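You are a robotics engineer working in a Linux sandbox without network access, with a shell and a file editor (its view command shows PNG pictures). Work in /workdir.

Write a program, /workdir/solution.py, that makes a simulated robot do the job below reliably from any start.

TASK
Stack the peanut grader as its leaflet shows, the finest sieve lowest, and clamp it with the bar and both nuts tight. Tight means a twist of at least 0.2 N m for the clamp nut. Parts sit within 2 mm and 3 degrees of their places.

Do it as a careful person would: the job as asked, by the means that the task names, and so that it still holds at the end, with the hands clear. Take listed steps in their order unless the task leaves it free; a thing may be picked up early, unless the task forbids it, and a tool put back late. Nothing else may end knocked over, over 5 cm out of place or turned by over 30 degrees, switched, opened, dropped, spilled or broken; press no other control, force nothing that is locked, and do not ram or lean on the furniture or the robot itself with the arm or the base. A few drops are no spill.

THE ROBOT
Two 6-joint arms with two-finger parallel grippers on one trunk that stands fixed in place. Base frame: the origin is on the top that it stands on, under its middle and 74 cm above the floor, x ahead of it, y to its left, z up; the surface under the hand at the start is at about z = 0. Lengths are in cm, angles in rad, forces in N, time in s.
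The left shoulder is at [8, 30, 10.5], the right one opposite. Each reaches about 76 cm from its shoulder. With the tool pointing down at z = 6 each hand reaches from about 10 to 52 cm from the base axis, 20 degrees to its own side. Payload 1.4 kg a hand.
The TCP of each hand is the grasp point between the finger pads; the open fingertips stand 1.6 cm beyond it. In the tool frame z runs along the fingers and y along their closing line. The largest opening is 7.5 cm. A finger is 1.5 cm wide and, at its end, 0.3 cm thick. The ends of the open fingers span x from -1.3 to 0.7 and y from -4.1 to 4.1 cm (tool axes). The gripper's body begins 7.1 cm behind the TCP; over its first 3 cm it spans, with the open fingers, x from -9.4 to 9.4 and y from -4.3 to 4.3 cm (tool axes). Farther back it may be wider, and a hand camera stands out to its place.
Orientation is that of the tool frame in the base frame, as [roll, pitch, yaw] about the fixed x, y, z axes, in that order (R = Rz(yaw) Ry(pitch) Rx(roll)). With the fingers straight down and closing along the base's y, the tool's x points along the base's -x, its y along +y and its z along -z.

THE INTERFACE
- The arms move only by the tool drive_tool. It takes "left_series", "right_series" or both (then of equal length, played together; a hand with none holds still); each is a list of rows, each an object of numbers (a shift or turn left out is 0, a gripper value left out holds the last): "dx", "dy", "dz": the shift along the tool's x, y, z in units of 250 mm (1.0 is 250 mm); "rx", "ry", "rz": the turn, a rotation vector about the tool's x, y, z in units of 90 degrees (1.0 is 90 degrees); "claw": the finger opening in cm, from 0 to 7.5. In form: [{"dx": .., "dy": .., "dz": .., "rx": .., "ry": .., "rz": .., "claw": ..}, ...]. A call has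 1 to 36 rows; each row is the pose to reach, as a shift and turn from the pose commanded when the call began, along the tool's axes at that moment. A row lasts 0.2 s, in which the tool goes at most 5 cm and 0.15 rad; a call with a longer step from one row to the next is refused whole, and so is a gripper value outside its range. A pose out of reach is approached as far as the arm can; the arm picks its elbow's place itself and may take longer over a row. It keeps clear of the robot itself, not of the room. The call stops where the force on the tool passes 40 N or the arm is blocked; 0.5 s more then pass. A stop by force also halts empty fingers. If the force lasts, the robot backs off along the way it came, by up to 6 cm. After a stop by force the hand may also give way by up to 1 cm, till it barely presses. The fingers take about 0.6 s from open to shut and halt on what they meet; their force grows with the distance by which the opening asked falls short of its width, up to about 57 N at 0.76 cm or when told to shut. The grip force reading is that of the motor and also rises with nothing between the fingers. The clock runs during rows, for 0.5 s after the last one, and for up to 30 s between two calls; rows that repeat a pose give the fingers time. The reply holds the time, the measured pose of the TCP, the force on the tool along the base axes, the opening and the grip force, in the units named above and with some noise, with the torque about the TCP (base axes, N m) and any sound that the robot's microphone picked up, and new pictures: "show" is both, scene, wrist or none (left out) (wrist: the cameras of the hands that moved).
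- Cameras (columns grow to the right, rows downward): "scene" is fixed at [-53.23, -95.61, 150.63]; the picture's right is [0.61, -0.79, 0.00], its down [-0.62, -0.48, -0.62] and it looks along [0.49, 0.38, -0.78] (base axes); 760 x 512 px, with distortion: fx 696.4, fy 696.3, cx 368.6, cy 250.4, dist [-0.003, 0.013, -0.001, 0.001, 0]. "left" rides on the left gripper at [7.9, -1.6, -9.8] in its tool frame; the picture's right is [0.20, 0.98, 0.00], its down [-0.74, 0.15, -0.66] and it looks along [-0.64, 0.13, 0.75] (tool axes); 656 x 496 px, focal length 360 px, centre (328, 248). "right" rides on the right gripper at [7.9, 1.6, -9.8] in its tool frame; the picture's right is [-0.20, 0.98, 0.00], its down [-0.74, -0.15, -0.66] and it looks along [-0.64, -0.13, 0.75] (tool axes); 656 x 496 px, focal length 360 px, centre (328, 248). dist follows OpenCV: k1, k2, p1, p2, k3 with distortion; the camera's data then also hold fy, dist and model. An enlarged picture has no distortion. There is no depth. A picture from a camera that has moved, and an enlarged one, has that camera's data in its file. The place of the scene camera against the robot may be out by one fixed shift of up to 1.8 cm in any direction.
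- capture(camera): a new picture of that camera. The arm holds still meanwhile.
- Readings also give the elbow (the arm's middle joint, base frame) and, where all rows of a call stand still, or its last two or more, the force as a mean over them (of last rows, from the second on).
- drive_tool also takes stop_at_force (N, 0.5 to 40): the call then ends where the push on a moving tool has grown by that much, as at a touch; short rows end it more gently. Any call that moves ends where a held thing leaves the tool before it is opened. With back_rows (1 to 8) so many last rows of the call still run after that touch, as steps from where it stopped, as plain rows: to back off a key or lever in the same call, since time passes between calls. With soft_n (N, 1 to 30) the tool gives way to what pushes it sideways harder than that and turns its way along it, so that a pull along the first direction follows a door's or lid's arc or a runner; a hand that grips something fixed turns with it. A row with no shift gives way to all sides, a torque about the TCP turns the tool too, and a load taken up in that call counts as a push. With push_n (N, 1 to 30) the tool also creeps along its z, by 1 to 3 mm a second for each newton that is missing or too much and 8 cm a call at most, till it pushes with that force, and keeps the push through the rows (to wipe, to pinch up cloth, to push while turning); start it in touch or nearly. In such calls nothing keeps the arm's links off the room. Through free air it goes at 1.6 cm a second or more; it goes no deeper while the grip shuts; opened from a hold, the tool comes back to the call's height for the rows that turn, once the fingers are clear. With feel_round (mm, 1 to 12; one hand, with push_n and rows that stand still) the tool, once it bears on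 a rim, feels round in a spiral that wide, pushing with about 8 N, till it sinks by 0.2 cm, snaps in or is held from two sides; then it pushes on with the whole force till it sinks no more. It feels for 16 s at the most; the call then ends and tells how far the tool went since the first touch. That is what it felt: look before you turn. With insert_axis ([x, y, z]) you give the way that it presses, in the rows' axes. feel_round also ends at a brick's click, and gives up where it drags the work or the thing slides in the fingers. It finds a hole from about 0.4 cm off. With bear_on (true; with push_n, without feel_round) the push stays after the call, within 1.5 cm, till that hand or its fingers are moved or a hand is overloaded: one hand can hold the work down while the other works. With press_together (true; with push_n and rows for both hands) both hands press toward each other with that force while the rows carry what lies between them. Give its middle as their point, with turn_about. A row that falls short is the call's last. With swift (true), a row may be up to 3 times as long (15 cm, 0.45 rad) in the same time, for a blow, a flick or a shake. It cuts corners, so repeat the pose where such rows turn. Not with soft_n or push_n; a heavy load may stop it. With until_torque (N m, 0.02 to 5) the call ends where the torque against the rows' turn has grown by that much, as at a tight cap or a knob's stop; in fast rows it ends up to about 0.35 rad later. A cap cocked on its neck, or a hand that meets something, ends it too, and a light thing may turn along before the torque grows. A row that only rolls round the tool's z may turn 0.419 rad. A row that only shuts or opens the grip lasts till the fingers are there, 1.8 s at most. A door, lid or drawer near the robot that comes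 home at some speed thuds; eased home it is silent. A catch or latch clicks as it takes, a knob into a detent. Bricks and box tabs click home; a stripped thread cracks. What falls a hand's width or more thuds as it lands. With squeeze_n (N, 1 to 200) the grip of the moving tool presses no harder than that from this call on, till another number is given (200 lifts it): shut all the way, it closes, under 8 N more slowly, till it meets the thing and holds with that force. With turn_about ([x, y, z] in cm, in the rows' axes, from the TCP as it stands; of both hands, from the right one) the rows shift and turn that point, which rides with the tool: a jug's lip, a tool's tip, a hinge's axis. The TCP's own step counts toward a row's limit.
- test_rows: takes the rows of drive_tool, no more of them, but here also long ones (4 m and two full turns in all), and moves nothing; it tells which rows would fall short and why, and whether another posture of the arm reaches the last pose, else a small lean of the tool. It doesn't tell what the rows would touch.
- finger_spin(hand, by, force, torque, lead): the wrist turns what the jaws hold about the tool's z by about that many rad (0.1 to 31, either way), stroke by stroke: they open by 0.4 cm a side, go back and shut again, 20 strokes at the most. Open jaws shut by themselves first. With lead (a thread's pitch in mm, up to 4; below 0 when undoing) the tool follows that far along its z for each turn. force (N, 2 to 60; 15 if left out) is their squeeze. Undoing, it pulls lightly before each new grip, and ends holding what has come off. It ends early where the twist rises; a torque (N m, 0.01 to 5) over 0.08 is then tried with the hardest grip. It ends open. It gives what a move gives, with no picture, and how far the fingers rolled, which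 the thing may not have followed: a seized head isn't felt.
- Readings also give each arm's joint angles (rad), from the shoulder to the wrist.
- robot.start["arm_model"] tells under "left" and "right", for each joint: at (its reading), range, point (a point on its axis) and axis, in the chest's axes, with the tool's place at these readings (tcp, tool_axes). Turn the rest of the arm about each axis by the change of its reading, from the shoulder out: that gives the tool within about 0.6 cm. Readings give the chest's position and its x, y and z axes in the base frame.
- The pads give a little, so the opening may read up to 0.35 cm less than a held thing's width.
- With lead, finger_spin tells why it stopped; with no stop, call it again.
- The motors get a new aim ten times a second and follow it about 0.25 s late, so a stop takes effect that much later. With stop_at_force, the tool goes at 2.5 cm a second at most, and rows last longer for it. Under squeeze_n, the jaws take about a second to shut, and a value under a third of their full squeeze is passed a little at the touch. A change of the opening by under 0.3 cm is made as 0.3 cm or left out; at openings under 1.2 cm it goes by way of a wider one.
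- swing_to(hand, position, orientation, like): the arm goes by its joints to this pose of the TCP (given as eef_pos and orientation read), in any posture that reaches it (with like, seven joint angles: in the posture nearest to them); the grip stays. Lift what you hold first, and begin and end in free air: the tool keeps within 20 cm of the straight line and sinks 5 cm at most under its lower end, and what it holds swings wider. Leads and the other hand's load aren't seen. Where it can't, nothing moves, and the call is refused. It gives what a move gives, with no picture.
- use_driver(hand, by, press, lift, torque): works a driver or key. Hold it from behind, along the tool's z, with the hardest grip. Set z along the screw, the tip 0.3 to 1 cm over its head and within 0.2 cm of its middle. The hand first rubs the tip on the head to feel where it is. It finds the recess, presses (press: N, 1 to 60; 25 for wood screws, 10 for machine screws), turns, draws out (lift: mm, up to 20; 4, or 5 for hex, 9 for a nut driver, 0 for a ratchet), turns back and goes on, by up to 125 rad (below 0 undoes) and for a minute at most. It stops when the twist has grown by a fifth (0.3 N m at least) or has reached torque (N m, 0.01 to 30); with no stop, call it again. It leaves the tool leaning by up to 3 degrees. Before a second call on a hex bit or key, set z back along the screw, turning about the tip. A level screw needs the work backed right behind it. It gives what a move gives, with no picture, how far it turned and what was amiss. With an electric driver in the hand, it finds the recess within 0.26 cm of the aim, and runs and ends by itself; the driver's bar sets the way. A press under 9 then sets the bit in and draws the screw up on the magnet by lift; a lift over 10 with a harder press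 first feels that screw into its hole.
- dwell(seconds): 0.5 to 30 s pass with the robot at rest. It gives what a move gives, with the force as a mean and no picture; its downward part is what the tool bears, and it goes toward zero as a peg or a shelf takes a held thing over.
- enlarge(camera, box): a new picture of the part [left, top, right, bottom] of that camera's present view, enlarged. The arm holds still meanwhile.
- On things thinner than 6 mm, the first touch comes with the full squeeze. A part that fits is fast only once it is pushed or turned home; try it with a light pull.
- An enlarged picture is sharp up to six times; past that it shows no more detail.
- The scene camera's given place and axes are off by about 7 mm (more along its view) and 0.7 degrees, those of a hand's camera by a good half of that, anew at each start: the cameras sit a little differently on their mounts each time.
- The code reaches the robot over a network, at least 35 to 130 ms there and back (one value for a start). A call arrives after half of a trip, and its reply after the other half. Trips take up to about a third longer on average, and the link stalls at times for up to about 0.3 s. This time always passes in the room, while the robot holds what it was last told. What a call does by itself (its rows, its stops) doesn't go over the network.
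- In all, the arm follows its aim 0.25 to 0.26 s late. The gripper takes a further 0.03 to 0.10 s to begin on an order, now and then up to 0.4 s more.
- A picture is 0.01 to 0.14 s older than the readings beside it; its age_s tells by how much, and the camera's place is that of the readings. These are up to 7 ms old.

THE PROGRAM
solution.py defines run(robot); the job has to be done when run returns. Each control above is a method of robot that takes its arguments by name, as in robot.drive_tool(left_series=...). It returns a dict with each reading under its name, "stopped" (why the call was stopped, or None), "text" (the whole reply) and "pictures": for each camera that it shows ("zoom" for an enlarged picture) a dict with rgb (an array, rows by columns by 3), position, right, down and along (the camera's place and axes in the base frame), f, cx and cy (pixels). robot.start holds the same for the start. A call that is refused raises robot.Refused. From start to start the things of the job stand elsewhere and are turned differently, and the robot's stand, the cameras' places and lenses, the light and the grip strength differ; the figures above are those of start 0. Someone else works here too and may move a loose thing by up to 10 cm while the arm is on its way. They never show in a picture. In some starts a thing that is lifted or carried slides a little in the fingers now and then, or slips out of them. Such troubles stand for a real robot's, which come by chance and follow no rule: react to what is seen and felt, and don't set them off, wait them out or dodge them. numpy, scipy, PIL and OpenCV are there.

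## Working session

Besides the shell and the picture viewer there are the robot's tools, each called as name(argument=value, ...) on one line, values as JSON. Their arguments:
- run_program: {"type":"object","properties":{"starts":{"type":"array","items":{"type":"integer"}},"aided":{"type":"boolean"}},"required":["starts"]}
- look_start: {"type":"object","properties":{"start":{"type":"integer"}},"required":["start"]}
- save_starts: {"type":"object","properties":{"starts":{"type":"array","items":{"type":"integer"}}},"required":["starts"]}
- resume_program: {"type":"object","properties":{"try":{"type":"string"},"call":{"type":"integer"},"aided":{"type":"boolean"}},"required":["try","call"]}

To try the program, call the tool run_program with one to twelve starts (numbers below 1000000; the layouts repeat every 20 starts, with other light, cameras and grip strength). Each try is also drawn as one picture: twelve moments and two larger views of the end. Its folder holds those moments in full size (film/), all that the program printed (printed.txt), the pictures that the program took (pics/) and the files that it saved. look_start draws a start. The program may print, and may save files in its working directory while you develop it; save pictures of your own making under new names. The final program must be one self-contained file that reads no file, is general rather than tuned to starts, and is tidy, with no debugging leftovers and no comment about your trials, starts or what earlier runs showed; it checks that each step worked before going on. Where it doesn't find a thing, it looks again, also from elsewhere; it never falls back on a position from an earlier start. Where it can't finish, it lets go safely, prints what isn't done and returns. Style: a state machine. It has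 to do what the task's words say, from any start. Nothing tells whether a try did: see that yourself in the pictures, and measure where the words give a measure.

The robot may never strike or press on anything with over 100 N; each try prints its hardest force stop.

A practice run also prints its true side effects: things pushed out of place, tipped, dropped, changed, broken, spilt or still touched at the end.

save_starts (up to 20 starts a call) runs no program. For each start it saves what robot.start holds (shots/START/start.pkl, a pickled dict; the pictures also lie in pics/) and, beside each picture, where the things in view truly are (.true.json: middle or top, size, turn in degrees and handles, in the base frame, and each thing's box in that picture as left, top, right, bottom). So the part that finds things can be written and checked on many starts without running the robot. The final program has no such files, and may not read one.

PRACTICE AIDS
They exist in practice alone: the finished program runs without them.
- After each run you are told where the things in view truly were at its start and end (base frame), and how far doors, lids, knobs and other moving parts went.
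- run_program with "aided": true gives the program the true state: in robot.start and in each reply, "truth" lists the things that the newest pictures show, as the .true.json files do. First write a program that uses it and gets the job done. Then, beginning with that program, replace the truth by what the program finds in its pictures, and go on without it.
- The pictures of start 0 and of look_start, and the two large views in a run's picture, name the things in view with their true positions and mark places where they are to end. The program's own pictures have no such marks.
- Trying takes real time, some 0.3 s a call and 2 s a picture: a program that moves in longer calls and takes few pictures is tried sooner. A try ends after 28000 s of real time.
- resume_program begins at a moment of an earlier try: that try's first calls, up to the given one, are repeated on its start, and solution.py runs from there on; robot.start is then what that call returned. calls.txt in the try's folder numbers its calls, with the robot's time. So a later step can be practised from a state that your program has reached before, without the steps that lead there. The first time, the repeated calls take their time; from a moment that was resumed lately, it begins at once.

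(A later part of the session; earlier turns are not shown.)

```bash
cd /workdir; for r in 040_start60 040_start78 040_start87 040_start83 040_start62; do echo "== $r"; awk '/^thread bar/{f=1} /^choose bar/{f=0} f' runs/$r/log.txt | grep -vE "^        (fit|settle)" | sed -E 's/ F \[[^]]*\]//; s/^ +//' | cut -c1-125 | head -42; done
```

```text
== 040_start60
thread bar [299] t=599 cpu=80 real=879
sight [307] [-0.31 -0.24 -3.3 ] [-0.68 -0.19 -0.33] load [0.15 0.03 4.15] TRUE [-0.61  0.38 21.15] tilt 0
sight [314] [-0.15 -0.03 -2.7 ] [ 0.94  0.12 -0.13] load [0.15 0.04 4.13] TRUE [-0.41  0.19 20.55] tilt 0
sight [321] [-0.07 -0.21 -3.11] [ 0.36  0.09 -0.27] load [0.15 0.03 4.12] TRUE [-0.5   0.08 20.95] tilt 0
sight [328] [ 0.07  0.08 -2.6 ] [-0.21 -0.13  0.02] load [0.15 0.03 4.13] TRUE [-0.3  -0.11 20.45] tilt 0
sight [330] [-0.03  0.04 -2.13] [0.61 0.84 0.11] load [0.16 0.04 4.1 ] TRUE [-0.1  -0.   20.05] tilt 0
sight [332] [-0.07  0.36 -1.99] [ 0.41 -0.16 -0.02] load [0.17 0.03 4.1 ] TRUE [-0.    0.1  19.85] tilt 0
let_down bar [332] t=642 cpu=83 real=947
sight [333] [-0.07  0.36 -2.  ] [0.42 0.11 0.01] load [0.17 0.04 4.11] TRUE [ 0.1   0.1  19.85] tilt 0
sight [335] [ 0.01  0.23 -1.16] [ 0.14  0.14 -0.18] load [0.12 0.04 4.09] TRUE [-0.    0.   18.95] tilt 0
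sight [337] [ 0.03  0.3  -0.73] [ 0.38 -0.69  0.07] load [0.12 0.02 4.1 ] TRUE [-0.    0.   18.55] tilt 0
sight [339] [-0.03  0.28 -0.13] [-0.16  0.62  0.34] load [0.16 0.01 4.14] TRUE [-0.1   0.1  18.05] tilt 0
relax [339] twist -0.08 grip 56.7
release bar [340] t=654 cpu=85 real=979
inspect bar [342] t=656 cpu=85 real=982
placed [344] bar [ 0.01 -0.06 18.09] tilt 0.9 TRUE [-0.1   0.1  17.95] tilt 0
== 040_start78
thread bar [306] t=581 cpu=78 real=883
sight [313] [-0.19 -0.2  -3.52] [ 0.32  0.02 -0.3 ] load [-0.21  0.05  4.45] TRUE [ 0.2   0.2  21.35] tilt 0
sight [320] [-0.06 -0.02 -2.88] [0.14 0.02 0.12] load [-0.21  0.05  4.44] TRUE [ 0.3   0.   20.75] tilt 0
sight [322] [-0.4   0.44 -2.56] [1.01 1.29 0.15] load [-0.22  0.05  4.47] TRUE [ 0.7   0.3  20.45] tilt 0
sight [324] [-0.42  0.46 -2.57] [ 1.27  1.02 -0.07] load [-0.23  0.06  4.48] TRUE [ 0.7   0.4  20.45] tilt 0
sight [326] [-0.13  0.2  -2.56] [1.18 1.11 0.03] load [-0.23  0.05  4.48] TRUE [ 0.5   0.1  20.45] tilt 0
sight [328] [ 0.03 -0.07 -2.57] [0.9  0.99 0.3 ] load [-0.25  0.06  4.5 ] TRUE [ 0.3  -0.1  20.35] tilt 0
sight [330] [ 0.1  -0.35 -2.36] [0.88 0.7  0.39] load [-0.24  0.05  4.5 ] TRUE [-0.1  -0.1  20.15] tilt 0
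sight [332] [ 0.03 -0.43 -1.81] [0.2  0.08 0.13] load [-0.24  0.05  4.5 ] TRUE [-0.1  -0.1  19.65] tilt 0
let_down bar [332] t=620 cpu=83 real=982
sight [333] [ 0.04 -0.41 -1.81] [0.12 0.08 0.19] load [-0.24  0.04  4.5 ] TRUE [-0.1  -0.1  19.65] tilt 0
sight [335] [ 0.02 -0.39 -1.19] [-0.09  0.12  0.04] load [-0.24  0.05  4.5 ] TRUE [-0.1  -0.1  19.05] tilt 0
sight [337] [ 0.04 -0.37 -0.44] [0.15 0.09 0.08] load [-0.23  0.04  4.5 ] TRUE [-0.1  -0.1  18.25] tilt 0
sight [339] [ 0.02 -0.29 -0.11] [-0.08  0.13 -0.01] load [-0.23  0.04  4.5 ] TRUE [-0.1  -0.1  17.95] tilt 0
relax [339] twist -0.1 grip 59.1
release bar [340] t=631 cpu=85 real=1020
inspect bar [342] t=633 cpu=85 real=1023
placed [344] bar [-0.01 -0.   17.9 ] tilt 0.4 TRUE [-0.1  -0.1  17.95] tilt 0
== 040_start87
thread bar [343] t=680 cpu=78 real=928
sight [351] [-0.06  0.36 -3.6 ] [-0.69  0.41  0.12] load [-0.15 -0.07  4.38] TRUE [-0.1  -0.   21.35] tilt 0
sight [355] [-0.02 -0.13 -2.71] [ 0.29 -0.51 -0.03] load [-0.13 -0.04  4.38] TRUE [-0.4  -0.01 20.55] tilt 0
sight [362] [-0.   -0.24 -2.66] [ 0.41  0.23 -0.3 ] load [-0.2  -0.08  4.45] TRUE [-0.4  -0.11 20.45] tilt 0
sight [369] [ 0.3  -0.16 -2.86] [-0.19 -0.17 -0.3 ] load [-0.19 -0.07  4.43] TRUE [-0.39 -0.31 20.75] tilt 0
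sight [371] [-0.16 -0.35 -2.49] [-0.85  1.23 -0.47] load [-0.18 -0.05  4.44] TRUE [-0.6   0.09 20.35] tilt 0
sight [373] [-0.18 -0.38 -2.47] [-0.54  1.21 -0.42] load [-0.16 -0.05  4.43] TRUE [-0.6   0.09 20.35] tilt 0
sight [375] [-0.01 -0.31 -2.45] [-0.27  1.23 -0.44] load [-0.16 -0.07  4.45] TRUE [-0.5  -0.11 20.35] tilt 0
sight [377] [ 0.11 -0.   -2.53] [-1.06  0.97 -0.81] load [-0.17 -0.05  4.44] TRUE [-0.2  -0.1  20.35] tilt 0
sight [379] [ 0.16  0.03 -2.55] [-1.08  1.38 -1.25] load [-0.17 -0.06  4.43] TRUE [-0.2  -0.2  20.35] tilt 0
sight [381] [ 0.12  0.01 -2.54] [-1.07  1.29 -1.  ] load [-0.17 -0.06  4.43] TRUE [-0.2  -0.2  20.35] tilt 0
sight [383] [ 0.08 -0.03 -2.55] [-1.13  1.31 -0.8 ] load [-0.19 -0.07  4.43] TRUE [-0.2  -0.2  20.35] tilt 0
sight [385] [ 0.   -0.25 -2.51] [-0.57  0.57 -0.35] load [-0.21 -0.07  4.49] TRUE [-0.4  -0.11 20.35] tilt 0
sight [387] [-0.13 -0.57 -2.51] [-0.73  1.3  -0.33] load [-0.2  -0.06  4.49] TRUE [-0.7  -0.01 20.35] tilt 0
align bar [388] t=747 cpu=86 real=1098
sight [389] [ 0.07 -0.5  -3.58] [-0.75  0.82 -0.28] load [-0.2  -0.06  4.47] TRUE [-0.7  -0.21 21.35] tilt 0
sight [392] [-2.41 -0.14 -3.84] [ 0.7   0.41 -0.34] load [-0.19 -0.06  4.47] TRUE [-0.44  2.29 21.65] tilt 0
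sight [398] [-2.66  0.08 -3.92] [ 0.04  0.25 -0.22] load [-0.18 -0.06  4.47] TRUE [-0.15  2.6  21.75] tilt 0
thread bar [398] t=760 cpu=87 real=1115
sight [402] [-0.26  0.35 -3.38] [-0.36 -0.27  0.51] load [-0.18 -0.05  4.46] TRUE [ 0.2   0.2  21.15] tilt 0
sight [409] [-0.03  0.07 -2.74] [0.19 0.05 0.01] load [-0.17 -0.05  4.46] TRUE [-0.1  -0.   20.55] tilt 0
sight [411] [-0.12 -0.06 -2.5 ] [-0.67  0.91 -0.37] load [-0.17 -0.03  4.44] TRUE [-0.3   0.09 20.35] tilt 0
sight [413] [-0.24 -0.29 -2.51] [-0.72  1.38 -0.17] load [-0.16 -0.04  4.45] TRUE [-0.5   0.09 20.35] tilt 0
sight [415] [-0.23 -0.23 -2.5 ] [-0.93  1.38 -0.11] load [-0.16 -0.04  4.45] TRUE [-0.5   0.09 20.35] tilt 0
sight [417] [-0.09 -0.12 -2.49] [-0.82  2.1  -0.72] load [-0.15 -0.03  4.44] TRUE [-0.4  -0.01 20.35] tilt 0
sight [419] [ 0.07  0.49 -2.32] [-0.88  1.54 -0.6 ] load [-0.16 -0.06  4.42] TRUE [ 0.1  -0.1  20.15] tilt 0
sight [421] [-0.02  0.39 -2.02] [-0.32 -0.24 -0.12] load [-0.13 -0.03  4.43] TRUE [ 0.1   0.   19.85] tilt 0
let_down bar [421] t=795 cpu=91 real=1207
sight [422] [-0.02  0.43 -2.  ] [-0.32  0.08 -0.04] load [-0.1  -0.03  4.39] TRUE [ 0.1   0.   19.95] tilt 0
sight [424] [ 0.02  0.42 -1.53] [-0.32 -0.22 -0.2 ] load [-0.1  -0.03  4.38] TRUE [ 0.    0.   19.45] tilt 0
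sight [426] [ 0.09  0.41 -0.76] [-0.76 -0.26 -0.7 ] load [-0.21  0.08  4.38] TRUE [ 0.    0.   18.55] tilt 0
sight [428] [-0.05  0.3  -0.26] [-0.38  0.    1.11] load [-0.19 -0.13  4.33] TRUE [-0.1  -0.   18.05] tilt 0
relax [428] twist 0.28 grip 50.8
release bar [429] t=807 cpu=93 real=1245
inspect bar [431] t=810 cpu=93 real=1248
placed [433] bar [-0.12  0.05 17.97] tilt 0.6 TRUE [ 0.    0.   17.95] tilt 0
== 040_start83
thread bar [381] t=746 cpu=97 real=1117
sight [386] [-0.32  0.03 -3.47] [ 0.07 -0.42  0.15] load [-0.57  0.06  4.67] TRUE [-0.07  0.07 21.25] tilt 0
sight [393] [ 0.06 -0.04 -2.91] [ 0.28  0.57 -0.1 ] load [-0.58  0.07  4.65] TRUE [-0.28 -0.16 20.65] tilt 0
sight [395] [ 0.14  0.17 -2.53] [0.4  0.91 0.23] load [-0.52  0.05  4.55] TRUE [-0.13 -0.29 20.35] tilt 0
sight [397] [-0.12  0.45 -2.57] [1.03 0.27 0.43] load [-0.57  0.07  4.64] TRUE [ 0.16 -0.28 20.35] tilt 0
sight [399] [-0.12  0.38 -2.6 ] [1.26 0.09 0.38] load [-0.6   0.07  4.69] TRUE [ 0.08 -0.21 20.35] tilt 0
sight [401] [-0.19  0.11 -2.52] [ 1.61  1.04 -0.2 ] load [-0.57  0.07  4.64] TRUE [ 0.    0.   20.35] tilt 0
sight [403] [-0.21  0.1  -2.53] [ 1.72  0.97 -0.3 ] load [-0.56  0.07  4.62] TRUE [ 0.    0.   20.35] tilt 0
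sight [405] [-0.22  0.11 -2.54] [ 1.68  1.09 -0.27] load [-0.57  0.08  4.63] TRUE [ 0.    0.   20.35] tilt 0
sight [407] [-0.28  0.18 -2.34] [ 1.33  0.4  -0.15] load [-0.6   0.07  4.66] TRUE [ 0.    0.   20.15] tilt 0
sight [409] [-0.21  0.15 -1.86] [0.14 0.56 0.11] load [-0.53  0.02  4.55] TRUE [ 0.07  0.07 19.65] tilt 0
let_down bar [409] t=789 cpu=103 real=1239
sight [410] [-0.21  0.15 -1.87] [-0.12  0.87 -0.02] load [-0.52  0.02  4.53] TRUE [ 0.07  0.07 19.65] tilt 0
sight [412] [-0.05  0.07 -1.33] [ 0.46  0.32 -0.17] load [-0.47  0.02  4.46] TRUE [ 0.    0.   19.15] tilt 0
sight [414] [ 0.01  0.06 -1.14] [0.52 0.58 0.09] load [-0.44  0.01  4.43] TRUE [-0.07 -0.07 18.95] tilt 0
feel_for_studs bar [414] t=797 cpu=105 real=1266
sight [415] [ 0.04  0.06 -1.04] [0.33 0.07 0.1 ] load [-0.37 -0.    4.42] TRUE [-0.07 -0.07 18.95] tilt 0
relax [415] twist 0.11 grip 58.9
[417 drive_tool] None the left tool went since the first touch: [0.0, 0.2, -0.18]
felt [417] t=818
TROUBLE the bar is not in the hand
recover bar [419] t=820 cpu=106 real=1348
carry bar [421] t=823 cpu=106 real=1356
sight [423] [-2.24 -1.62 -4.21] [-0.13  0.58 -0.06] load [0.48 0.07 4.38] TRUE [ 0.14  2.7  22.05] tilt 0
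align bar [423] t=825 cpu=106 real=1359
sight [424] [-2.21 -1.64 -4.19] [-0.18  0.62  0.08] load [0.48 0.07 4.38] TRUE [ 0.14  2.7  22.05] tilt 0
sight [429] [-2.06 -1.82 -3.82] [-0.17  0.03  0.02] load [0.48 0.07 4.37] TRUE [-0.07  2.62 21.65] tilt 0
thread bar [429] t=832 cpu=107 real=1370
sight [437] [-0.16 -0.19 -3.55] [ 0.37 -0.19 -0.37] load [0.49 0.08 4.36] TRUE [-0.01  0.14 21.35] tilt 0
sight [442] [ 0.12  0.09 -2.8 ] [-0.25 -0.02  0.15] load [0.49 0.08 4.36] TRUE [ 0.01 -0.28 20.65] tilt 0
sight [447] [ 0.11  0.07 -2.83] [-0.17  0.05  0.1 ] load [0.5  0.09 4.35] TRUE [ 0.01 -0.28 20.75] tilt 0
sight [454] [ 0.03 -0.05 -2.66] [-0.14  0.07 -0.06] load [0.5  0.08 4.35] TRUE [ 0.01 -0.14 20.55] tilt 0
sight [456] [-0.12  0.16 -2.41] [ 0.26  0.28 -0.04] load [0.51 0.08 4.35] TRUE [ 0.15 -0.13 20.25] tilt 0
sight [458] [-0.38  0.49 -2.7 ] [1.29 0.58 0.16] load [0.42 0.1  4.46] TRUE [ 0.43 -0.12 20.35] tilt 0
sight [460] [-0.15  0.09 -2.19] [-0.34  0.73  0.  ] load [0.48 0.09 4.46] TRUE [ 0.07 -0.07 19.95] tilt 0
sight [462] [-0.05 -0.06 -2.05] [ 1.5   0.53 -0.27] load [0.47 0.1  4.38] TRUE [-0.07 -0.07 19.85] tilt 0
sight [464] [-0.04  0.02 -2.12] [0.5  1.59 0.17] load [0.49 0.06 4.38] TRUE [-0.07 -0.07 19.85] tilt 0
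sight [466] [-0.04 -0.   -2.1 ] [0.85 1.08 0.01] load [0.5  0.05 4.38] TRUE [ 0.    0.   19.85] tilt 0
sight [468] [-0.01  0.   -2.  ] [0.58 0.16 0.03] load [0.51 0.05 4.39] TRUE [-0.07 -0.07 19.85] tilt 0
let_down bar [468] t=884 cpu=112 real=1475
sight [469] [-0.03  0.04 -2.06] [0.58 0.14 0.05] load [0.52 0.05 4.39] TRUE [-0.07 -0.07 19.95] tilt 0
sight [471] [ 0.03  0.04 -1.27] [ 0.13 -0.4   0.24] load [0.53 0.01 4.39] TRUE [-0.07 -0.07 19.15] tilt 0
== 040_start62
thread bar [557] t=1042 cpu=110 real=1560
sight [565] [ 0.   -0.23 -3.5 ] [0.04 0.02 0.21] load [0.18 0.1  4.19] TRUE [-0.5   0.   21.45] tilt 0
sight [569] [-0.08 -0.26 -2.66] [-0.63 -0.21 -0.04] load [0.29 0.06 4.21] TRUE [-0.4   0.1  20.65] tilt 0
sight [576] [-0.05  0.02 -2.83] [ 0.79  0.38 -0.39] load [0.22 0.07 4.14] TRUE [-0.1   0.1  20.75] tilt 0
sight [578] [ 0.   -0.11 -1.97] [0.29 0.02 0.25] load [0.23 0.06 4.14] TRUE [-0.1   0.1  19.85] tilt 0
let_down bar [578] t=1069 cpu=112 real=1598
sight [579] [ 0.02 -0.13 -1.94] [ 0.32 -0.01  0.29] load [0.22 0.05 4.13] TRUE [-0.1   0.1  19.85] tilt 0
sight [581] [ 0.02 -0.14 -1.3 ] [ 0.36 -0.03  0.3 ] load [0.22 0.05 4.13] TRUE [-0.1   0.1  19.25] tilt 0
sight [583] [ 0.04 -0.1  -0.57] [0.34 0.08 0.38] load [0.22 0.04 4.13] TRUE [-0.1   0.1  18.45] tilt 0
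sight [585] [ 0.03 -0.01 -0.16] [0.12 0.01 0.77] load [0.23 0.06 4.13] TRUE [-0.1   0.1  18.05] tilt 0
relax [585] twist -0.06 grip 59.9
release bar [586] t=1080 cpu=113 real=1637
inspect bar [588] t=1082 cpu=113 real=1640
placed [590] bar [ 0.01  0.08 17.94] tilt 0.5 TRUE [-0.1   0.1  17.95] tilt 0
```

```bash
cd /workdir; ls; wc -l src/*; cat build.sh; cat solution.py
```

```text
__pycache__
build.sh
lib
main.py
pics
runs
shots
solution.py
src
src_bak_028
src_bak_032
src_bak_032b
src_bak_035
src_bak_037
src_bak_039
start0
view
    17 src/00_head.py
   215 src/10_geometry.py
   205 src/20_shapes.py
   171 src/30_world.py
   307 src/40_plans.py
   362 src/50_vision.py
   232 src/60_arm.py
   296 src/70_eyes.py
   672 src/80_job.py
     2 src/90_run.py
  2479 total
#!/bin/bash
cd /workdir; python - <<'P'
import glob
open('main.py','w').write('\n\n\n'.join(open(f).read().strip('\n') for f in sorted(glob.glob('src/[0-9]*.py')))+'\n')
P
import sys; sys.path.insert(0,'/workdir/lib')
from dev import *
def run(robot):
    k=int(abs(robot.start['left_eef_pos'][0])*100+abs(robot.start['right_eef_pos'][1])*100)%3
    if k==0: force_find()
    if k==1: bias_bar(0.4)
    if k==2: force_find(); bias_bar(-0.4)
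    print('mode',k)
    drive(robot,lambda job,name: job.name=='first nut' or job.troubles>6 or time.time()-T0>3600 or sum(job.setbacks.values())>12,which(robot))
```

```bash
cd /workdir; cat src/80_job*
```

```text
# ---------------------------------------------------------------------------------------------------
# The job, as a state machine: each state is a method that gives the next state

NESTING, NEST_PLAY = RING_HEIGHT - SKIRT, 0.11
NUT_SEAT, BAR_HOVER = SHOULDER + BAR_HEIGHT, 1.6
NUT_SQUEEZES = (30, 42, SQUEEZE)
SLIP_TWIST, TIGHT_TWIST, LEAST_TWIST = 0.16, 0.36, 0.27
MOST_TROUBLES, MOST_SETBACKS, MOST_STROKES = 30, 20, 280
WIDTHS = {"lid": (2.2, 3.0), "bar": (1.9, 2.7), **{name: (2.2, 3.1) for name in NUTS},
          **{name: (0.12, 0.9) for name in STACK[:-1]}}


@dataclass
class Spin:
    """How the turning of a nut stands.

    Idles are the twists read at the ends of easy strokes; drift is how the nut seems to move along a stroke.
    """
    stroke: Stroke
    idles: list = None
    nut: np.ndarray = None
    drift: np.ndarray = None
    count: int = 0
    slips: int = 0


class Job:
    def __init__(self, robot):
        self.robot = robot
        commands = {}
        self.world = World({hand: Arm(robot, hand, commands) for hand in SIDE})
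        self.eyes = Eyes(robot, self.world)
        self.shots = []
        self.name = None
        self.plan = None
        self.tight = []
        self.setbacks = {}
        self.stops = {}
        self.failures = []
        self.calibrated = False
        self.target = None
        self.trouble = None
        self.troubles = 0
        self.last_seen = None
        self.spin = None
        self.strokes = 0

    def work(self):
        state = self.lift_hands
        while state is not None:
            try:
                state = state()
            except (Trouble, self.robot.Refused) as trouble:
                self.trouble, state = trouble, self.recover

    # ----- shared moves

    def travel(self, arm, goal, want=2.5):
        self.make_way(arm)
        arm.follow(self.world.route(arm, goal, want))

    def is_parked(self, arm):
        return norm(offset(arm.tool, rest_pose(self.world, arm))[:3]) < 6

    def park(self, arm):
        if not self.is_parked(arm):
            arm.follow(self.world.route(arm, rest_pose(self.world, arm), 3.0))

    def park_both(self):
        for arm in sorted(self.world.arms.values(), key=lambda arm: abs(arm.tool[1, 3])):
            self.park(arm)

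    def make_way(self, arm):
        for other in self.world.arms.values():
            if other is not arm:
                self.park(other)

    def view(self, arm, target, nearest, farthest, merit):
        """Take a picture of a point from the pose that merit likes best; None if the arm can't see it."""
        self.make_way(arm)
        tools = view_poses(self.world, arm, target, nearest, farthest, arm.opening)
        if len(tools) == 0:
            return None
        self.travel(arm, tools[np.argmax(merit(tools))], 3.0)
        return self.eyes.without_robot(arm.look())

    def sweep(self, middle, half, count, shots=(), z=BOARD_TOP):
        """Pictures of a rectangle from the hands' cameras that make up for what the shots at hand lack."""
        places = vector(*grid(*(np.linspace(centre - reach, centre + reach, 15) for centre, reach in zip(middle, half))), z)
        self.park_both()
        taken = []
        for arm, tool in plan_sweep(self.world, places, shots, count):
            self.travel(arm, tool, 3.0)
            taken.append(self.eyes.without_robot(arm.look()))
        return taken

    # ----- getting to know the place

    def lift_hands(self):
        """Raise the hands straight up till they are above the posts; they lean as the wrists' ranges need it."""
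        for arm in self.world.arms.values():
            self.eyes.calibrate_mount(arm, self.robot.start["pictures"][arm.hand])
            x, y, z, heading, lean, roll = to_params(arm.tool)
            heights = np.linspace(z, max(z, 28.0), 12)
            arm.open(2.0)
            arm.follow(from_params(vector(x, y, heights, heading, np.maximum(lean, (heights - 13) * 2.5 * DEG), roll)))
        return self.survey

    def survey(self):
        """Look round from above for the stand and the board."""
        self.shots = self.sweep(WORK_MIDDLE, (13, 42), 6)
        self.eyes.find_stand(self.shots)
        self.eyes.find_board(self.shots)
        return self.calibrate

    def calibrate(self):
        """Let each hand's camera see the stand from several sides, till its joint offsets are known."""
        things = self.world.things
        for arm in self.world.arms.values():
            used = []

            def merit(tools):
                joints = joints_for(arm.hand, tools)
                fresh = np.min([norm(joints - old) for old in used] + [np.full(len(tools), 1.3)], axis=0)
                return fresh - 0.15 * norm(joints - arm.joints) - 9 * (len(used) < 1) * (tools[:, 2, 3] < 24)

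            for _ in range(9):
                shot = self.view(arm, things["stand"][:3, 3] + 4 * UP, 22, 38, merit)
                if shot is not None and self.eyes.learn_stand(shot) is not None:
                    used.append(shot.joints)
                    self.shots.append(shot)
                if len(used) == 4:
                    break
            else:
                raise Trouble(f"the {arm.hand} camera does not find the stand")
        self.calibrated = True
        return self.take_stock

    def take_stock(self):
        """Find the board exactly, and every part, in the pictures so far and in some that fill their gaps."""
        eyes = self.eyes
        shots = eyes.recall(self.shots)
        shots += self.sweep(self.world.things["board"][:2, 3] - [4, 0], BOARD_HALF[::-1] + 5, 6, shots)
        self.park_both()
        eyes.find_board(shots)
        eyes.align_scene_camera(eyes.overview())
        for name in SIEVES + ("lid", "pan", "bar") + NUTS:
            eyes.spot(name, shots, *eyes.area())
        self.shots = []
        return self.choose

    # ----- picking a part up

    def choose(self):
        """Take up the first piece of the job that is not done yet."""
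        for self.name in PARTS:
            if self.name not in self.world.built:
                self.park_both()
                self.eyes.review(self.eyes.overview(1))
                return self.reach if self.name in self.world.things else self.find
            if self.name in NUTS and self.name not in self.tight:
                return self.take_nut
        return self.finish

    def find(self):
        """Look for the part round the place where it was last, on top of the stack, then everywhere."""
        world, eyes, name = self.world, self.eyes, self.name
        self.park_both()
        world.things.pop(name, None)
        areas = [(*eyes.area(), 10, BOARD_TOP, [0.0, 2.0])]
        if self.last_seen is not None:
            areas.insert(0, (self.last_seen[:2], (14, 14), 3, BOARD_TOP, [0.0, 2.0]))
        for top in [part for part in world.built if part not in NUTS][-1:]:
            x, y, z = world.things[top][:3, 3]
            heights = [z - BOARD_TOP + above for above in [SHAPES[top].height] + [1.0] * (top == "lid")]
            was_there = self.last_seen is not None and self.last_seen[2] > z and norm(self.last_seen[:2] - [x, y]) < 10
            areas.insert(0 if was_there else 1, ((x, y), (7, 7), 3, z + SHAPES[top].height, heights))
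        self.last_seen, shots = None, []
        for middle, half, count, z, heights in areas:
            shots += self.sweep(middle, half, count, shots, z)
            for other in PARTS if z == BOARD_TOP else ():
                if other not in world.things and other != name:
                    eyes.spot(other, shots, middle, half)
            if eyes.spot(name, shots, middle, half, heights):
                return self.reach
        world.empty_places = []
        raise Trouble(f"the {name} is nowhere to be seen")

    def seats(self):
        """The poses in which the part may end, in the stand's axes."""
        things, name = self.world.things, self.name
        if name in STACK:
            level = STACK.index(name)
            below = apply(inverse(things["stand"]), things[STACK[level - 1] if level else "stand"][:3, 3])
            return [flat(*nearest_within(np.zeros(2), below[:2], 0.8 * NEST_PLAY), PLATE_TOP + NESTING * level)]
        if name == "bar":
            return [flat(0, 0, SHOULDER)]
        taken = [apply(inverse(things["stand"]), things[nut][:3, 3])[0] for nut in NUTS if nut in self.world.built]
        return [flat(x, 0, NUT_SEAT) for x in (POST_X, -POST_X) if all(x * other < 0 for other in taken)]

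    def grip(self):
        plan = self.plan
        frame, heading = self.world.things[plan.name], plan.heading
        if slant(frame) > TUMBLED:
            return tumbled_grip(frame, heading, plan.lean)
        if plan.name == "bar":
            headings = headings_for("bar", frame, 5)
            heading = headings[np.abs(wrap(headings - heading)).argmin()]
        return grip_pose(plan.name, frame, heading, plan.lean, plan.side)

    def reach(self):
        """Choose a grip, go above it and look whether the part lies as thought."""
        world, name = self.world, self.name
        stand, thought = world.things["stand"], world.things[name]
        self.park_both()
        world.things[name] = shifted(thought, world.sinking(name) * UP)
        if slant(thought) < TUMBLED:
            toll = 0.3 + 0.25 * self.stops.get(name, 0) ** 2
            plan = plan_transfer(world, name, [stand @ seat for seat in self.seats()], toll, self.failures)
        elif name in NUTS:
            plan = plan_righting(world, name)
        else:
            raise Trouble(f"the {name} has fallen over")
        self.plan, plan.goal = plan, inverse(stand) @ plan.goal
        plan.arm.open(grip_opening(name))
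        self.travel(plan.arm, shifted(self.grip(), descent(name, plan.lean)[0]))
        shot = plan.arm.look()
        if not self.eyes.measure(name, shot):
            world.empty_places.append((name, centre_of(name, thought)))
            self.note_setback()
            return self.reach if self.eyes.spot(name, [shot], thought[:2, 3], (14, 14)) else self.find
        self.eyes.review(shot)
        frame = world.things[name]
        way_in = shifted(self.grip(), descent(name, plan.lean) + world.sinking(name) * UP)
        rooms = world.clearance(plan.arm, way_in, grip_opening(name), touch=world.bearers(frame) | {name})
        if norm(frame[:3, 3] - thought[:3, 3]) > 1.5 or frame[:3, 2] @ thought[:3, 2] < np.cos(20 * DEG) or rooms.min() < 0:
            self.note_setback()
            return self.reach
        return self.grasp

    def grasp(self):
        """Close the fingers on the part, lift it and see how it lies in them."""
        world, name, arm = self.world, self.name, self.plan.arm
        grip = self.grip()
        above = shifted(grip, descent(name, self.plan.lean)[1])
        arm.line(above)
        arm.settle(above, 0.15, 2)
        if not self.eyes.measure(name, arm.look()) or norm(offset(grip, self.grip())[:3]) > 1:
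            raise Trouble(f"the {name} has moved")
        grip = self.grip()
        arm.follow(through(arm.tool, shifted(grip, np.outer([2.4, 0.3, 0], UP)), 0.8))
        arm.shut(NUT_SQUEEZES[0] if name in NUTS else SQUEEZE)
        if not self.holds(arm):
            raise Trouble(f"the fingers missed the {name}")
        arm.load = Load(name, inverse(grip) @ world.things.pop(name))
        arm.line(shifted(arm.tool, (HOVER - 2) * UP))
        if not (self.holds(arm) and self.eyes.in_hand(arm, arm.look())):
            raise Trouble(f"the {name} is not in the hand")
        return self.carry

    def holds(self, arm):
        least, most = WIDTHS[self.name]
        return least < arm.opening < most

    # ----- putting it in its place

    def seat_tool(self, stand):
        return tool_for(self.plan.arm.load, stand @ self.plan.goal, self.plan.hold)

    def sight(self, sure=True):
        """Measure load and stand in one picture; gives the step from the load to its goal."""
        arm = self.plan.arm
        shot = arm.look()
        if not (self.holds(arm) and self.eyes.in_hand(arm, shot)):
            raise Trouble(f"the {self.name} is not in the hand")
        stand = self.eyes.learn_stand(shot, sure)
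        if stand is None and sure:
            raise Trouble("the stand is out of sight")
        self.target = self.seat_tool(self.world.things["stand"] if stand is None else stand)
        return offset(arm.tool @ arm.load.frame, self.target @ arm.load.frame)

    def carry(self):
        """Bring the part to where its way in begins."""
        world, plan, arm = self.world, self.plan, self.plan.arm
        stand = world.things["stand"]
        goal = stand @ plan.goal
        way = goal[:3, 3] - (arm.tool @ arm.load.frame)[:3, 3]
        if plan.final and plan.name in STACK and norm(way[:2]) < 1.5 and way[2] > -5:
            plan.hold = inverse(goal) @ shifted(arm.tool, way)
            return self.align
        if plan.final and plan.name in NUTS:
            stroke = best_stroke(world, [arm], [plan.lean], shifted(goal, UP))
            self.spin, plan.hold = Spin(stroke), inverse(goal) @ stroke.tools(goal)[0]
        self.target = self.seat_tool(stand)
        shifts = approach(plan.name, arm.hand, self.target, plan.side, stand) if plan.final else np.outer([2.5, 0], UP)
        self.travel(arm, shifted(self.target, shifts[0]), 2.0)
        if not plan.final and plan.goal[2, 3] < SHOULDER / 2:
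            return self.set_down
        self.sight(sure=False)
        if plan.final and plan.name in STACK:
            arm.line(shifted(self.target, shifts[1]))
            self.sight(sure=False)
            arm.follow(through(arm.tool, shifted(self.target, shifts[2:-2]), 1.5))
        return self.align

    def gap(self):
        """How far above its goal the load first meets something."""
        if not self.plan.final:
            return 0.0
        return COLLAR if self.name == "pan" else SKIRT if self.name in STACK else POST_TOP - self.plan.goal[2, 3]

    def standing(self, error):
        """How far above its goal the load's highest side stands, given the step that would take it there."""
        return min(SHAPES[self.name].radius, POST_X) * norm(error[3:5]) - error[2]

    @staticmethod
    def astray(error):
        """How far at most the bar's holes are from the studs, given the step that would take it to its goal."""
        return norm([norm(error[:2]), POST_X * error[5]]) + 0.4 * min(norm(error[:2]), POST_X * abs(error[5]))

    def align(self):
        """Hover just above the goal till the picture shows the part square over it, or the bar beside it."""
        arm, name = self.plan.arm, self.name
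        on_studs = self.plan.final and name not in STACK
        hover, tolerance = (self.gap() + 0.45) * UP, 0.08 if on_studs else 0.12
        if on_studs and name == "bar":
            hover, tolerance = (self.gap() + BAR_HOVER) * UP + beside(arm.hand, self.target), 0.3
        for attempt in range(7):
            error = self.sight(sure=name != "bar") + np.r_[hover, 0, 0, 0]
< truncated lines 330-380 >
...:
                break
        self.eyes.calibration.loosen(0.05, 0.3 * DEG)
        for slide in (0, 0.3, 0, -0.3, -0.6, -0.3, 0, 0.3, 0.6):
            if self.astray(error) > 0.7 + abs(slide) or norm(error[3:5]) > 5 * DEG:
                break
            lengthwise = (self.target @ arm.load.frame)[:3, 0]
            arm.line(shifted(self.target, (gap - 0.55) * UP + slide * lengthwise), 0.15, free=False)
            error = self.sight(sure=False)
            if self.standing(error) < gap - 0.15:
                return self.let_down
        return self.feel_for_studs if self.plan.troubles > 1 else self.try_again(error)

    def let_down(self):
        """Lower the bar along the studs in steps, as long as both its ends follow."""
        arm, error = self.plan.arm, self.sight(sure=False)
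        for height in (self.gap() - 1.1, 0.6, 0.0):
            if self.astray(error) > 0.8:
                return self.try_again(error)
            beyond_play = error[:2] - nearest_within(error[:2], np.zeros(2), 0.1)
            arm.line(shifted(self.target, np.r_[-beyond_play, height]), 0.2, free=False)
            error = self.sight(sure=False)
            if self.standing(error) > max(height, 0.2) + 0.4:
                return self.feel_for_studs
        arm.relax()
        return self.release

    def feel_for_studs(self):
        """Press on a bar that has not dropped onto the studs, and feel round with it."""
        error = self.sight(sure=False)
        for _ in range(2):
            if self.astray(error) > 0.7 or norm(error[3:5]) > 9 * DEG:
                break
            self.plan.arm.feel_round(10)
            self.eyes.calibration.loosen(0.1, 0.6 * DEG)
            error = self.sight(sure=False)
            if self.astray(error) < 0.6 and (-error[2] < 0.6 or self.standing(error) < 1.2):
                return self.release
        return self.try_again(error)

    def set_down(self):
        self.plan.arm.line(shifted(self.target, -0.4 * UP), 0.6, free=False)
        self.plan.arm.relax()
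        return self.release

    def open_hand(self, arm):
        arm.open(release_opening(self.name))
        if arm.load is not None:
            self.world.things[arm.load.name], arm.load = arm.tool @ arm.load.frame, None

    def let_go(self, arm):
        """Open the fingers and lift them off the part."""
        self.open_hand(arm)
        arm.line(shifted(arm.tool, RETREAT * UP), 1.0)

    def release(self):
        """Let go. A part that was only put down on its way is measured for the next grip."""
        world, plan, name = self.world, self.plan, self.name
        self.let_go(plan.arm)
        if plan.final:
            return self.inspect
        self.stops[name] = self.stops.get(name, 0) + 1
        if slant(plan.goal) > 0.01:
            self.note_setback()
            world.things[name] = flat(*centre_of(name, world.things[name])[:2], BOARD_TOP)
        self.last_seen = world.things[name][:3, 3]
        return self.reach if self.eyes.measure(name, plan.arm.look()) else self.find

    def nearest_seat(self, frame):
        """The part's seat nearest to a pose, in the stand's axes and as high as a nut may stand; and how far off it is."""
        within = inverse(self.world.things["stand"]) @ frame
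        lying, across = within[:3, 3], 2 * POST_X * abs(within[1, 0]) * (self.name == "bar")
        x, _, z = min((seat[:3, 3] for seat in self.seats()), key=lambda place: norm(place - lying))
        seat = flat(x, 0, np.clip(lying[2], z, POST_TOP)) if self.name in NUTS else flat(0, 0, z)
        return seat, norm(seat[:3, 3] - lying) + across

    def look_down(self, arm, seat):
        """The part's pose near a seat, in the stand's axes, as a picture from above shows it; or None."""
        stand, shape = self.world.things["stand"], SHAPES[self.name]
        top = apply(stand @ seat, shape.height * UP)
        marks = np.vstack([apply(stand @ seat, shape.balls[:, :3]), apply(stand, np.vstack(SHAPES["stand"].edges)[::5, :3])])

        def merit(tools):
            cameras = tools @ arm.mount
            rays = cameras[:, :3, 3] - top
            shown = clarity(arm.shot(self.robot.start["pictures"][arm.hand]), marks, cameras).mean(1)
            return 2 * shown + rays[:, 2] / norm(rays) - 0.02 * norm(rays) - 0.15 * norm(joints_for(arm.hand, tools) - arm.joints)

        shot = self.view(arm, top, *((15, 24) if self.name in NUTS else (20, 32)), merit)
        seen = None if shot is None else self.eyes.learn_stand(shot, bare=self.name not in NUTS)
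        return None if seen is None else self.eyes.placed(self.name, shot, seen, seat)

    def inspect(self):
        """Look from above how the part sits, with both hands if in doubt; one that sits well counts as built."""
        world, name = self.world, self.name
        seat, _ = self.nearest_seat(world.things[name])
        play = min(0.35, 0.16 + 0.015 * self.setbacks.get(name, 0)) if name in STACK[1:] else 0.7 if name in NUTS else 0.35
        errors = []
        for arm in sorted(world.arms.values(), key=self.is_parked):
            found = self.look_down(arm, seat)
            if found is None:
                continue
            errors.append(offset(seat, pose(upright(found[:3, 2]), found[:3, 3])))
            error = np.mean(errors, axis=0)
            if name in NUTS:
                sits = -0.3 < seat[2, 3] + error[2] - NUT_SEAT < POST_TOP - NUT_SEAT + 0.2 and norm(error[3:]) < 10 * DEG
            else:
                sits = abs(error[2]) < 0.3 and norm(error[3:]) < 2.3 * DEG
            if sits and norm(error[:2]) < play:
                self.count_as_built(shifted(seat, error[:3] * [1, 1, name in NUTS]))
                return self.choose
        self.note_setback()
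        if not errors:
            self.last_seen = world.things[name][:3, 3]
            return self.find
        world.things[name] = world.things["stand"] @ nudged(seat, error)
        return self.reach

    def count_as_built(self, frame):
        """Note a part's pose, given in the stand's axes; the rings under it can lie only so far off it."""
        things, name = self.world.things, self.name
        things[name] = things["stand"] @ frame
        for under in self.world.built[::-1] if name in STACK else ():
            place = nearest_within(things[under][:2, 3], things[name][:2, 3], NEST_PLAY + 0.03)
            things[under], name = flat(*place, things[under][2, 3]), under
        self.world.built.append(self.name)

    def note_setback(self):
        self.setbacks[self.name] = self.setbacks.get(self.name, 0) + 1
        if self.setbacks[self.name] > MOST_SETBACKS:
            raise Trouble(f"the {self.name} gave too much trouble")

    # ----- the nuts

    def start_nut(self):
        """Press the nut onto the stud's tip, feel round with it unless it sinks onto it, and give it its first stroke."""
        arm, stroke = self.plan.arm, self.spin.stroke
        angles = np.arange(0, stroke.last - stroke.first, -4 * DEG)
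        pressed = shifted(self.target, (self.gap() - 0.6) * UP)
        arm.line(pressed, 0.2, free=False)
        arm.follow(orbit(pressed, self.target @ arm.load.frame, angles[:4]), free=False)
        self.eyes.calibration.loosen(0.05, 0.3 * DEG)
        error = self.sight()
        if -error[2] > self.gap() - 0.17:
            arm.feel_round(8)
            error = self.sight()
        if not 0.17 < self.gap() + error[2] < 0.6 or norm(error[:2]) > 0.6:
            return self.try_again(error)
        arm.follow(orbit(shifted(arm.tool, -0.3 * UP), arm.tool @ arm.load.frame, angles[:-3]), free=False)
        arm.relax()
        return self.release

    def see_nut(self, arm):
        """The nut's pose on its stud as this hand's camera shows it; a nut that has come off is a trouble."""
        world, name = self.world, self.name
        shot = arm.look()
        stand = self.eyes.learn_stand(shot)
        if stand is None:
            raise Trouble("the stand is out of sight")
        x, _, height = apply(inverse(world.things["stand"]), world.things[name][:3, 3])
        found = self.eyes.placed(name, shot, stand, flat(np.sign(x) * POST_X, 0, height))
        if found is None or norm(found[:2, 3] - [np.sign(x) * POST_X, 0]) > 1.2:
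            world.built.remove(name)
            raise Trouble(f"the {name} is not on its stud")
        seat = flat(np.sign(x) * POST_X, 0, max(NUT_SEAT, found[2, 3]))
        world.things[name] = world.things["stand"] @ seat
        return stand @ seat

    def take_nut(self):
        """Bring the open fingers round the nut and go through a stroke with them, to learn its idle twist."""
        world = self.world
        self.park_both()
        stroke = best_stroke(world, world.arms.values(), LEANS[3:], world.things[self.name])
        arm = stroke.arm
        arm.open(release_opening(self.name))
        self.travel(arm, shifted(stroke.tools(world.things[self.name])[0], 2.5 * UP), 2.0)
        arm.follow(through(arm.tool, shifted(stroke.tools(self.see_nut(arm))[0], np.outer([2, 0], UP)), 0.8))
        at_first = self.see_nut(arm)
        arm.follow(stroke.tools(at_first))
        idle = arm.twist
        at_last = self.see_nut(arm)
        self.spin = Spin(stroke, [idle], at_first, at_last[:3, 3] - at_first[:3, 3])
        arm.follow(stroke.tools(at_first)[::-1])
        return self.turn_nut

    def turn_nut(self):
        """One stroke. Near the seat it goes in pieces, with a harder grip after each slip, till the twist is enough."""
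        spin, arm = self.spin, self.spin.stroke.arm
        self.strokes, spin.count = self.strokes + 1, spin.count + 1
        if self.strokes > MOST_STROKES:
            self.trouble = f"the {self.name} does not get tight"
            return self.finish
        if spin.count % 3 == 0:
            spin.nut = self.see_nut(arm)
        standing, tools = self.world.things[self.name][2, 3] - BOARD_TOP - NUT_SEAT, spin.stroke.tools(spin.nut)
        tools = shifted(tools, np.outer(np.linspace(0, 1, len(tools)), spin.drift))
        pressed = shifted(tools, -min(0.45, 0.15 + 0.03 * spin.count) * (standing > 0.6) * UP)
        arm.settle(tools[0], 0.15, 3)
        tight, done = False, 0
        while done < len(tools) and not tight:
            if done == 0 or 0 < spin.slips < len(NUT_SQUEEZES):
                arm.shut(NUT_SQUEEZES[min(spin.slips, len(NUT_SQUEEZES) - 1)])
            if not self.holds(arm):
                raise Trouble(f"the fingers missed the {self.name}")
            piece = pressed[done:] if standing > 0.25 else pressed[done:done + 3]
            arm.follow(piece, free=False)
            done, twist = done + len(piece), arm.twist - np.median(spin.idles)
            spin.slips += twist > SLIP_TWIST
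            tight = twist > (TIGHT_TWIST if spin.slips < len(NUT_SQUEEZES) + 3 else LEAST_TWIST)
        if twist < SLIP_TWIST:
            spin.idles.append(arm.twist)
        arm.relax()
        arm.open(release_opening(self.name))
        self.eyes.calibration.loosen(0.03, 0.2 * DEG)
        if not tight:
            arm.follow(tools[::-1])
            return self.turn_nut
        self.see_nut(arm)
        if self.world.things[self.name][2, 3] - BOARD_TOP - NUT_SEAT > 0.2:
            raise Trouble(f"the {self.name} binds above its seat")
        self.tight.append(self.name)
        arm.line(shifted(arm.tool, 2.5 * UP))
        return self.choose

    # ----- troubles, and the end

    def recover(self):
        """After a trouble, go on with what is still held, or clear the hands and look for the part anew."""
        world, name = self.world, self.name
        self.troubles += 1
        if self.troubles > MOST_TROUBLES:
            return self.finish if self.troubles < MOST_TROUBLES + 3 else self.report
        if not self.calibrated:
            return self.calibrate if "stand" in world.things else self.survey
        if name is None:
            return self.take_stock
        self.eyes.calibration.loosen(0.3, 2 * DEG)
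        for arm in world.arms.values():
            if arm.load is not None and self.holds(arm):
                self.plan.troubles += 1
                self.rise(arm)
                if self.plan.troubles < 3 and self.eyes.in_hand(arm, arm.look()):
                    return self.carry
                self.failures += [self.plan] * 2
                self.put_down(arm)
            elif arm.load is not None or not self.is_parked(arm):
                lost = arm.load is not None
                self.failures += [self.plan] if self.plan is not None and not lost else []
                self.open_hand(arm)
                if lost and self.nearest_seat(world.things[name])[1] > 4:
                    self.last_seen = world.things.pop(name)[:3, 3]
                self.rise(arm)
        if name in world.built or name not in world.things:
            return self.choose
        if self.nearest_seat(world.things[name])[1] < 4:
            return self.inspect
        self.last_seen = world.things[name][:3, 3]
        return self.reach if self.troubles % 2 else self.find

    def rise(self, arm):
        """Lift the hand by as much as there is room for."""
        tools = shifted(arm.tool, np.outer(np.arange(0, 4.1, 0.5), UP))
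        rooms = self.world.clearance(arm, tools, arm.opening, arm.load)
        count = np.argmin(np.r_[rooms >= min(rooms[0] - 0.3, 0.5), False])
        arm.follow(tools[:count:2], free=False)

    def put_down(self, arm):
        """Set the load down where there is most room for it and for the hand."""
        world, load = self.world, arm.load
        turns = flat(0, 0, 0, np.linspace(0, 2 * np.pi, 24 if SHAPES[load.name].round else 2, endpoint=False))
        stops = stops_for(world, load.name) + [world.things["stand"] @ self.plan.goal] * (not self.plan.final)
        tools = np.array([stop @ turns @ inverse(load.frame) for stop in stops])
        rooms = np.array([world.clearance(arm, shifted(options[:, None], DESCENT), release_opening(load.name), touch=world.bearers(stop))
                          for stop, options in zip(stops, tools)]).min(-1)
        merit = np.minimum(rooms, 2.5) - 0.01 * norm(tools[..., :3, 3] - arm.tool[:3, 3])
        tool = tools.reshape(-1, 4, 4)[merit.argmax()]
        self.travel(arm, shifted(tool, 3.5 * UP), 2.0)
        arm.line(shifted(tool, -0.2 * UP), 0.6, free=False)
        arm.relax()
        self.let_go(arm)

    def finish(self):
        """Put down whatever is still held and take the hands clear."""
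        for arm in self.world.arms.values():
            if arm.load is not None:
                self.put_down(arm)
        self.park_both()
        return self.report

    def report(self):
        undone = [f"the {name} is not in its place" for name in PARTS if name not in self.world.built]
        undone += [f"the {name} is not tight" for name in NUTS if name not in self.tight]
        print(f"Not done ({self.trouble}): {'; '.join(undone)}." if undone else "The grader is stacked and clamped.")
```

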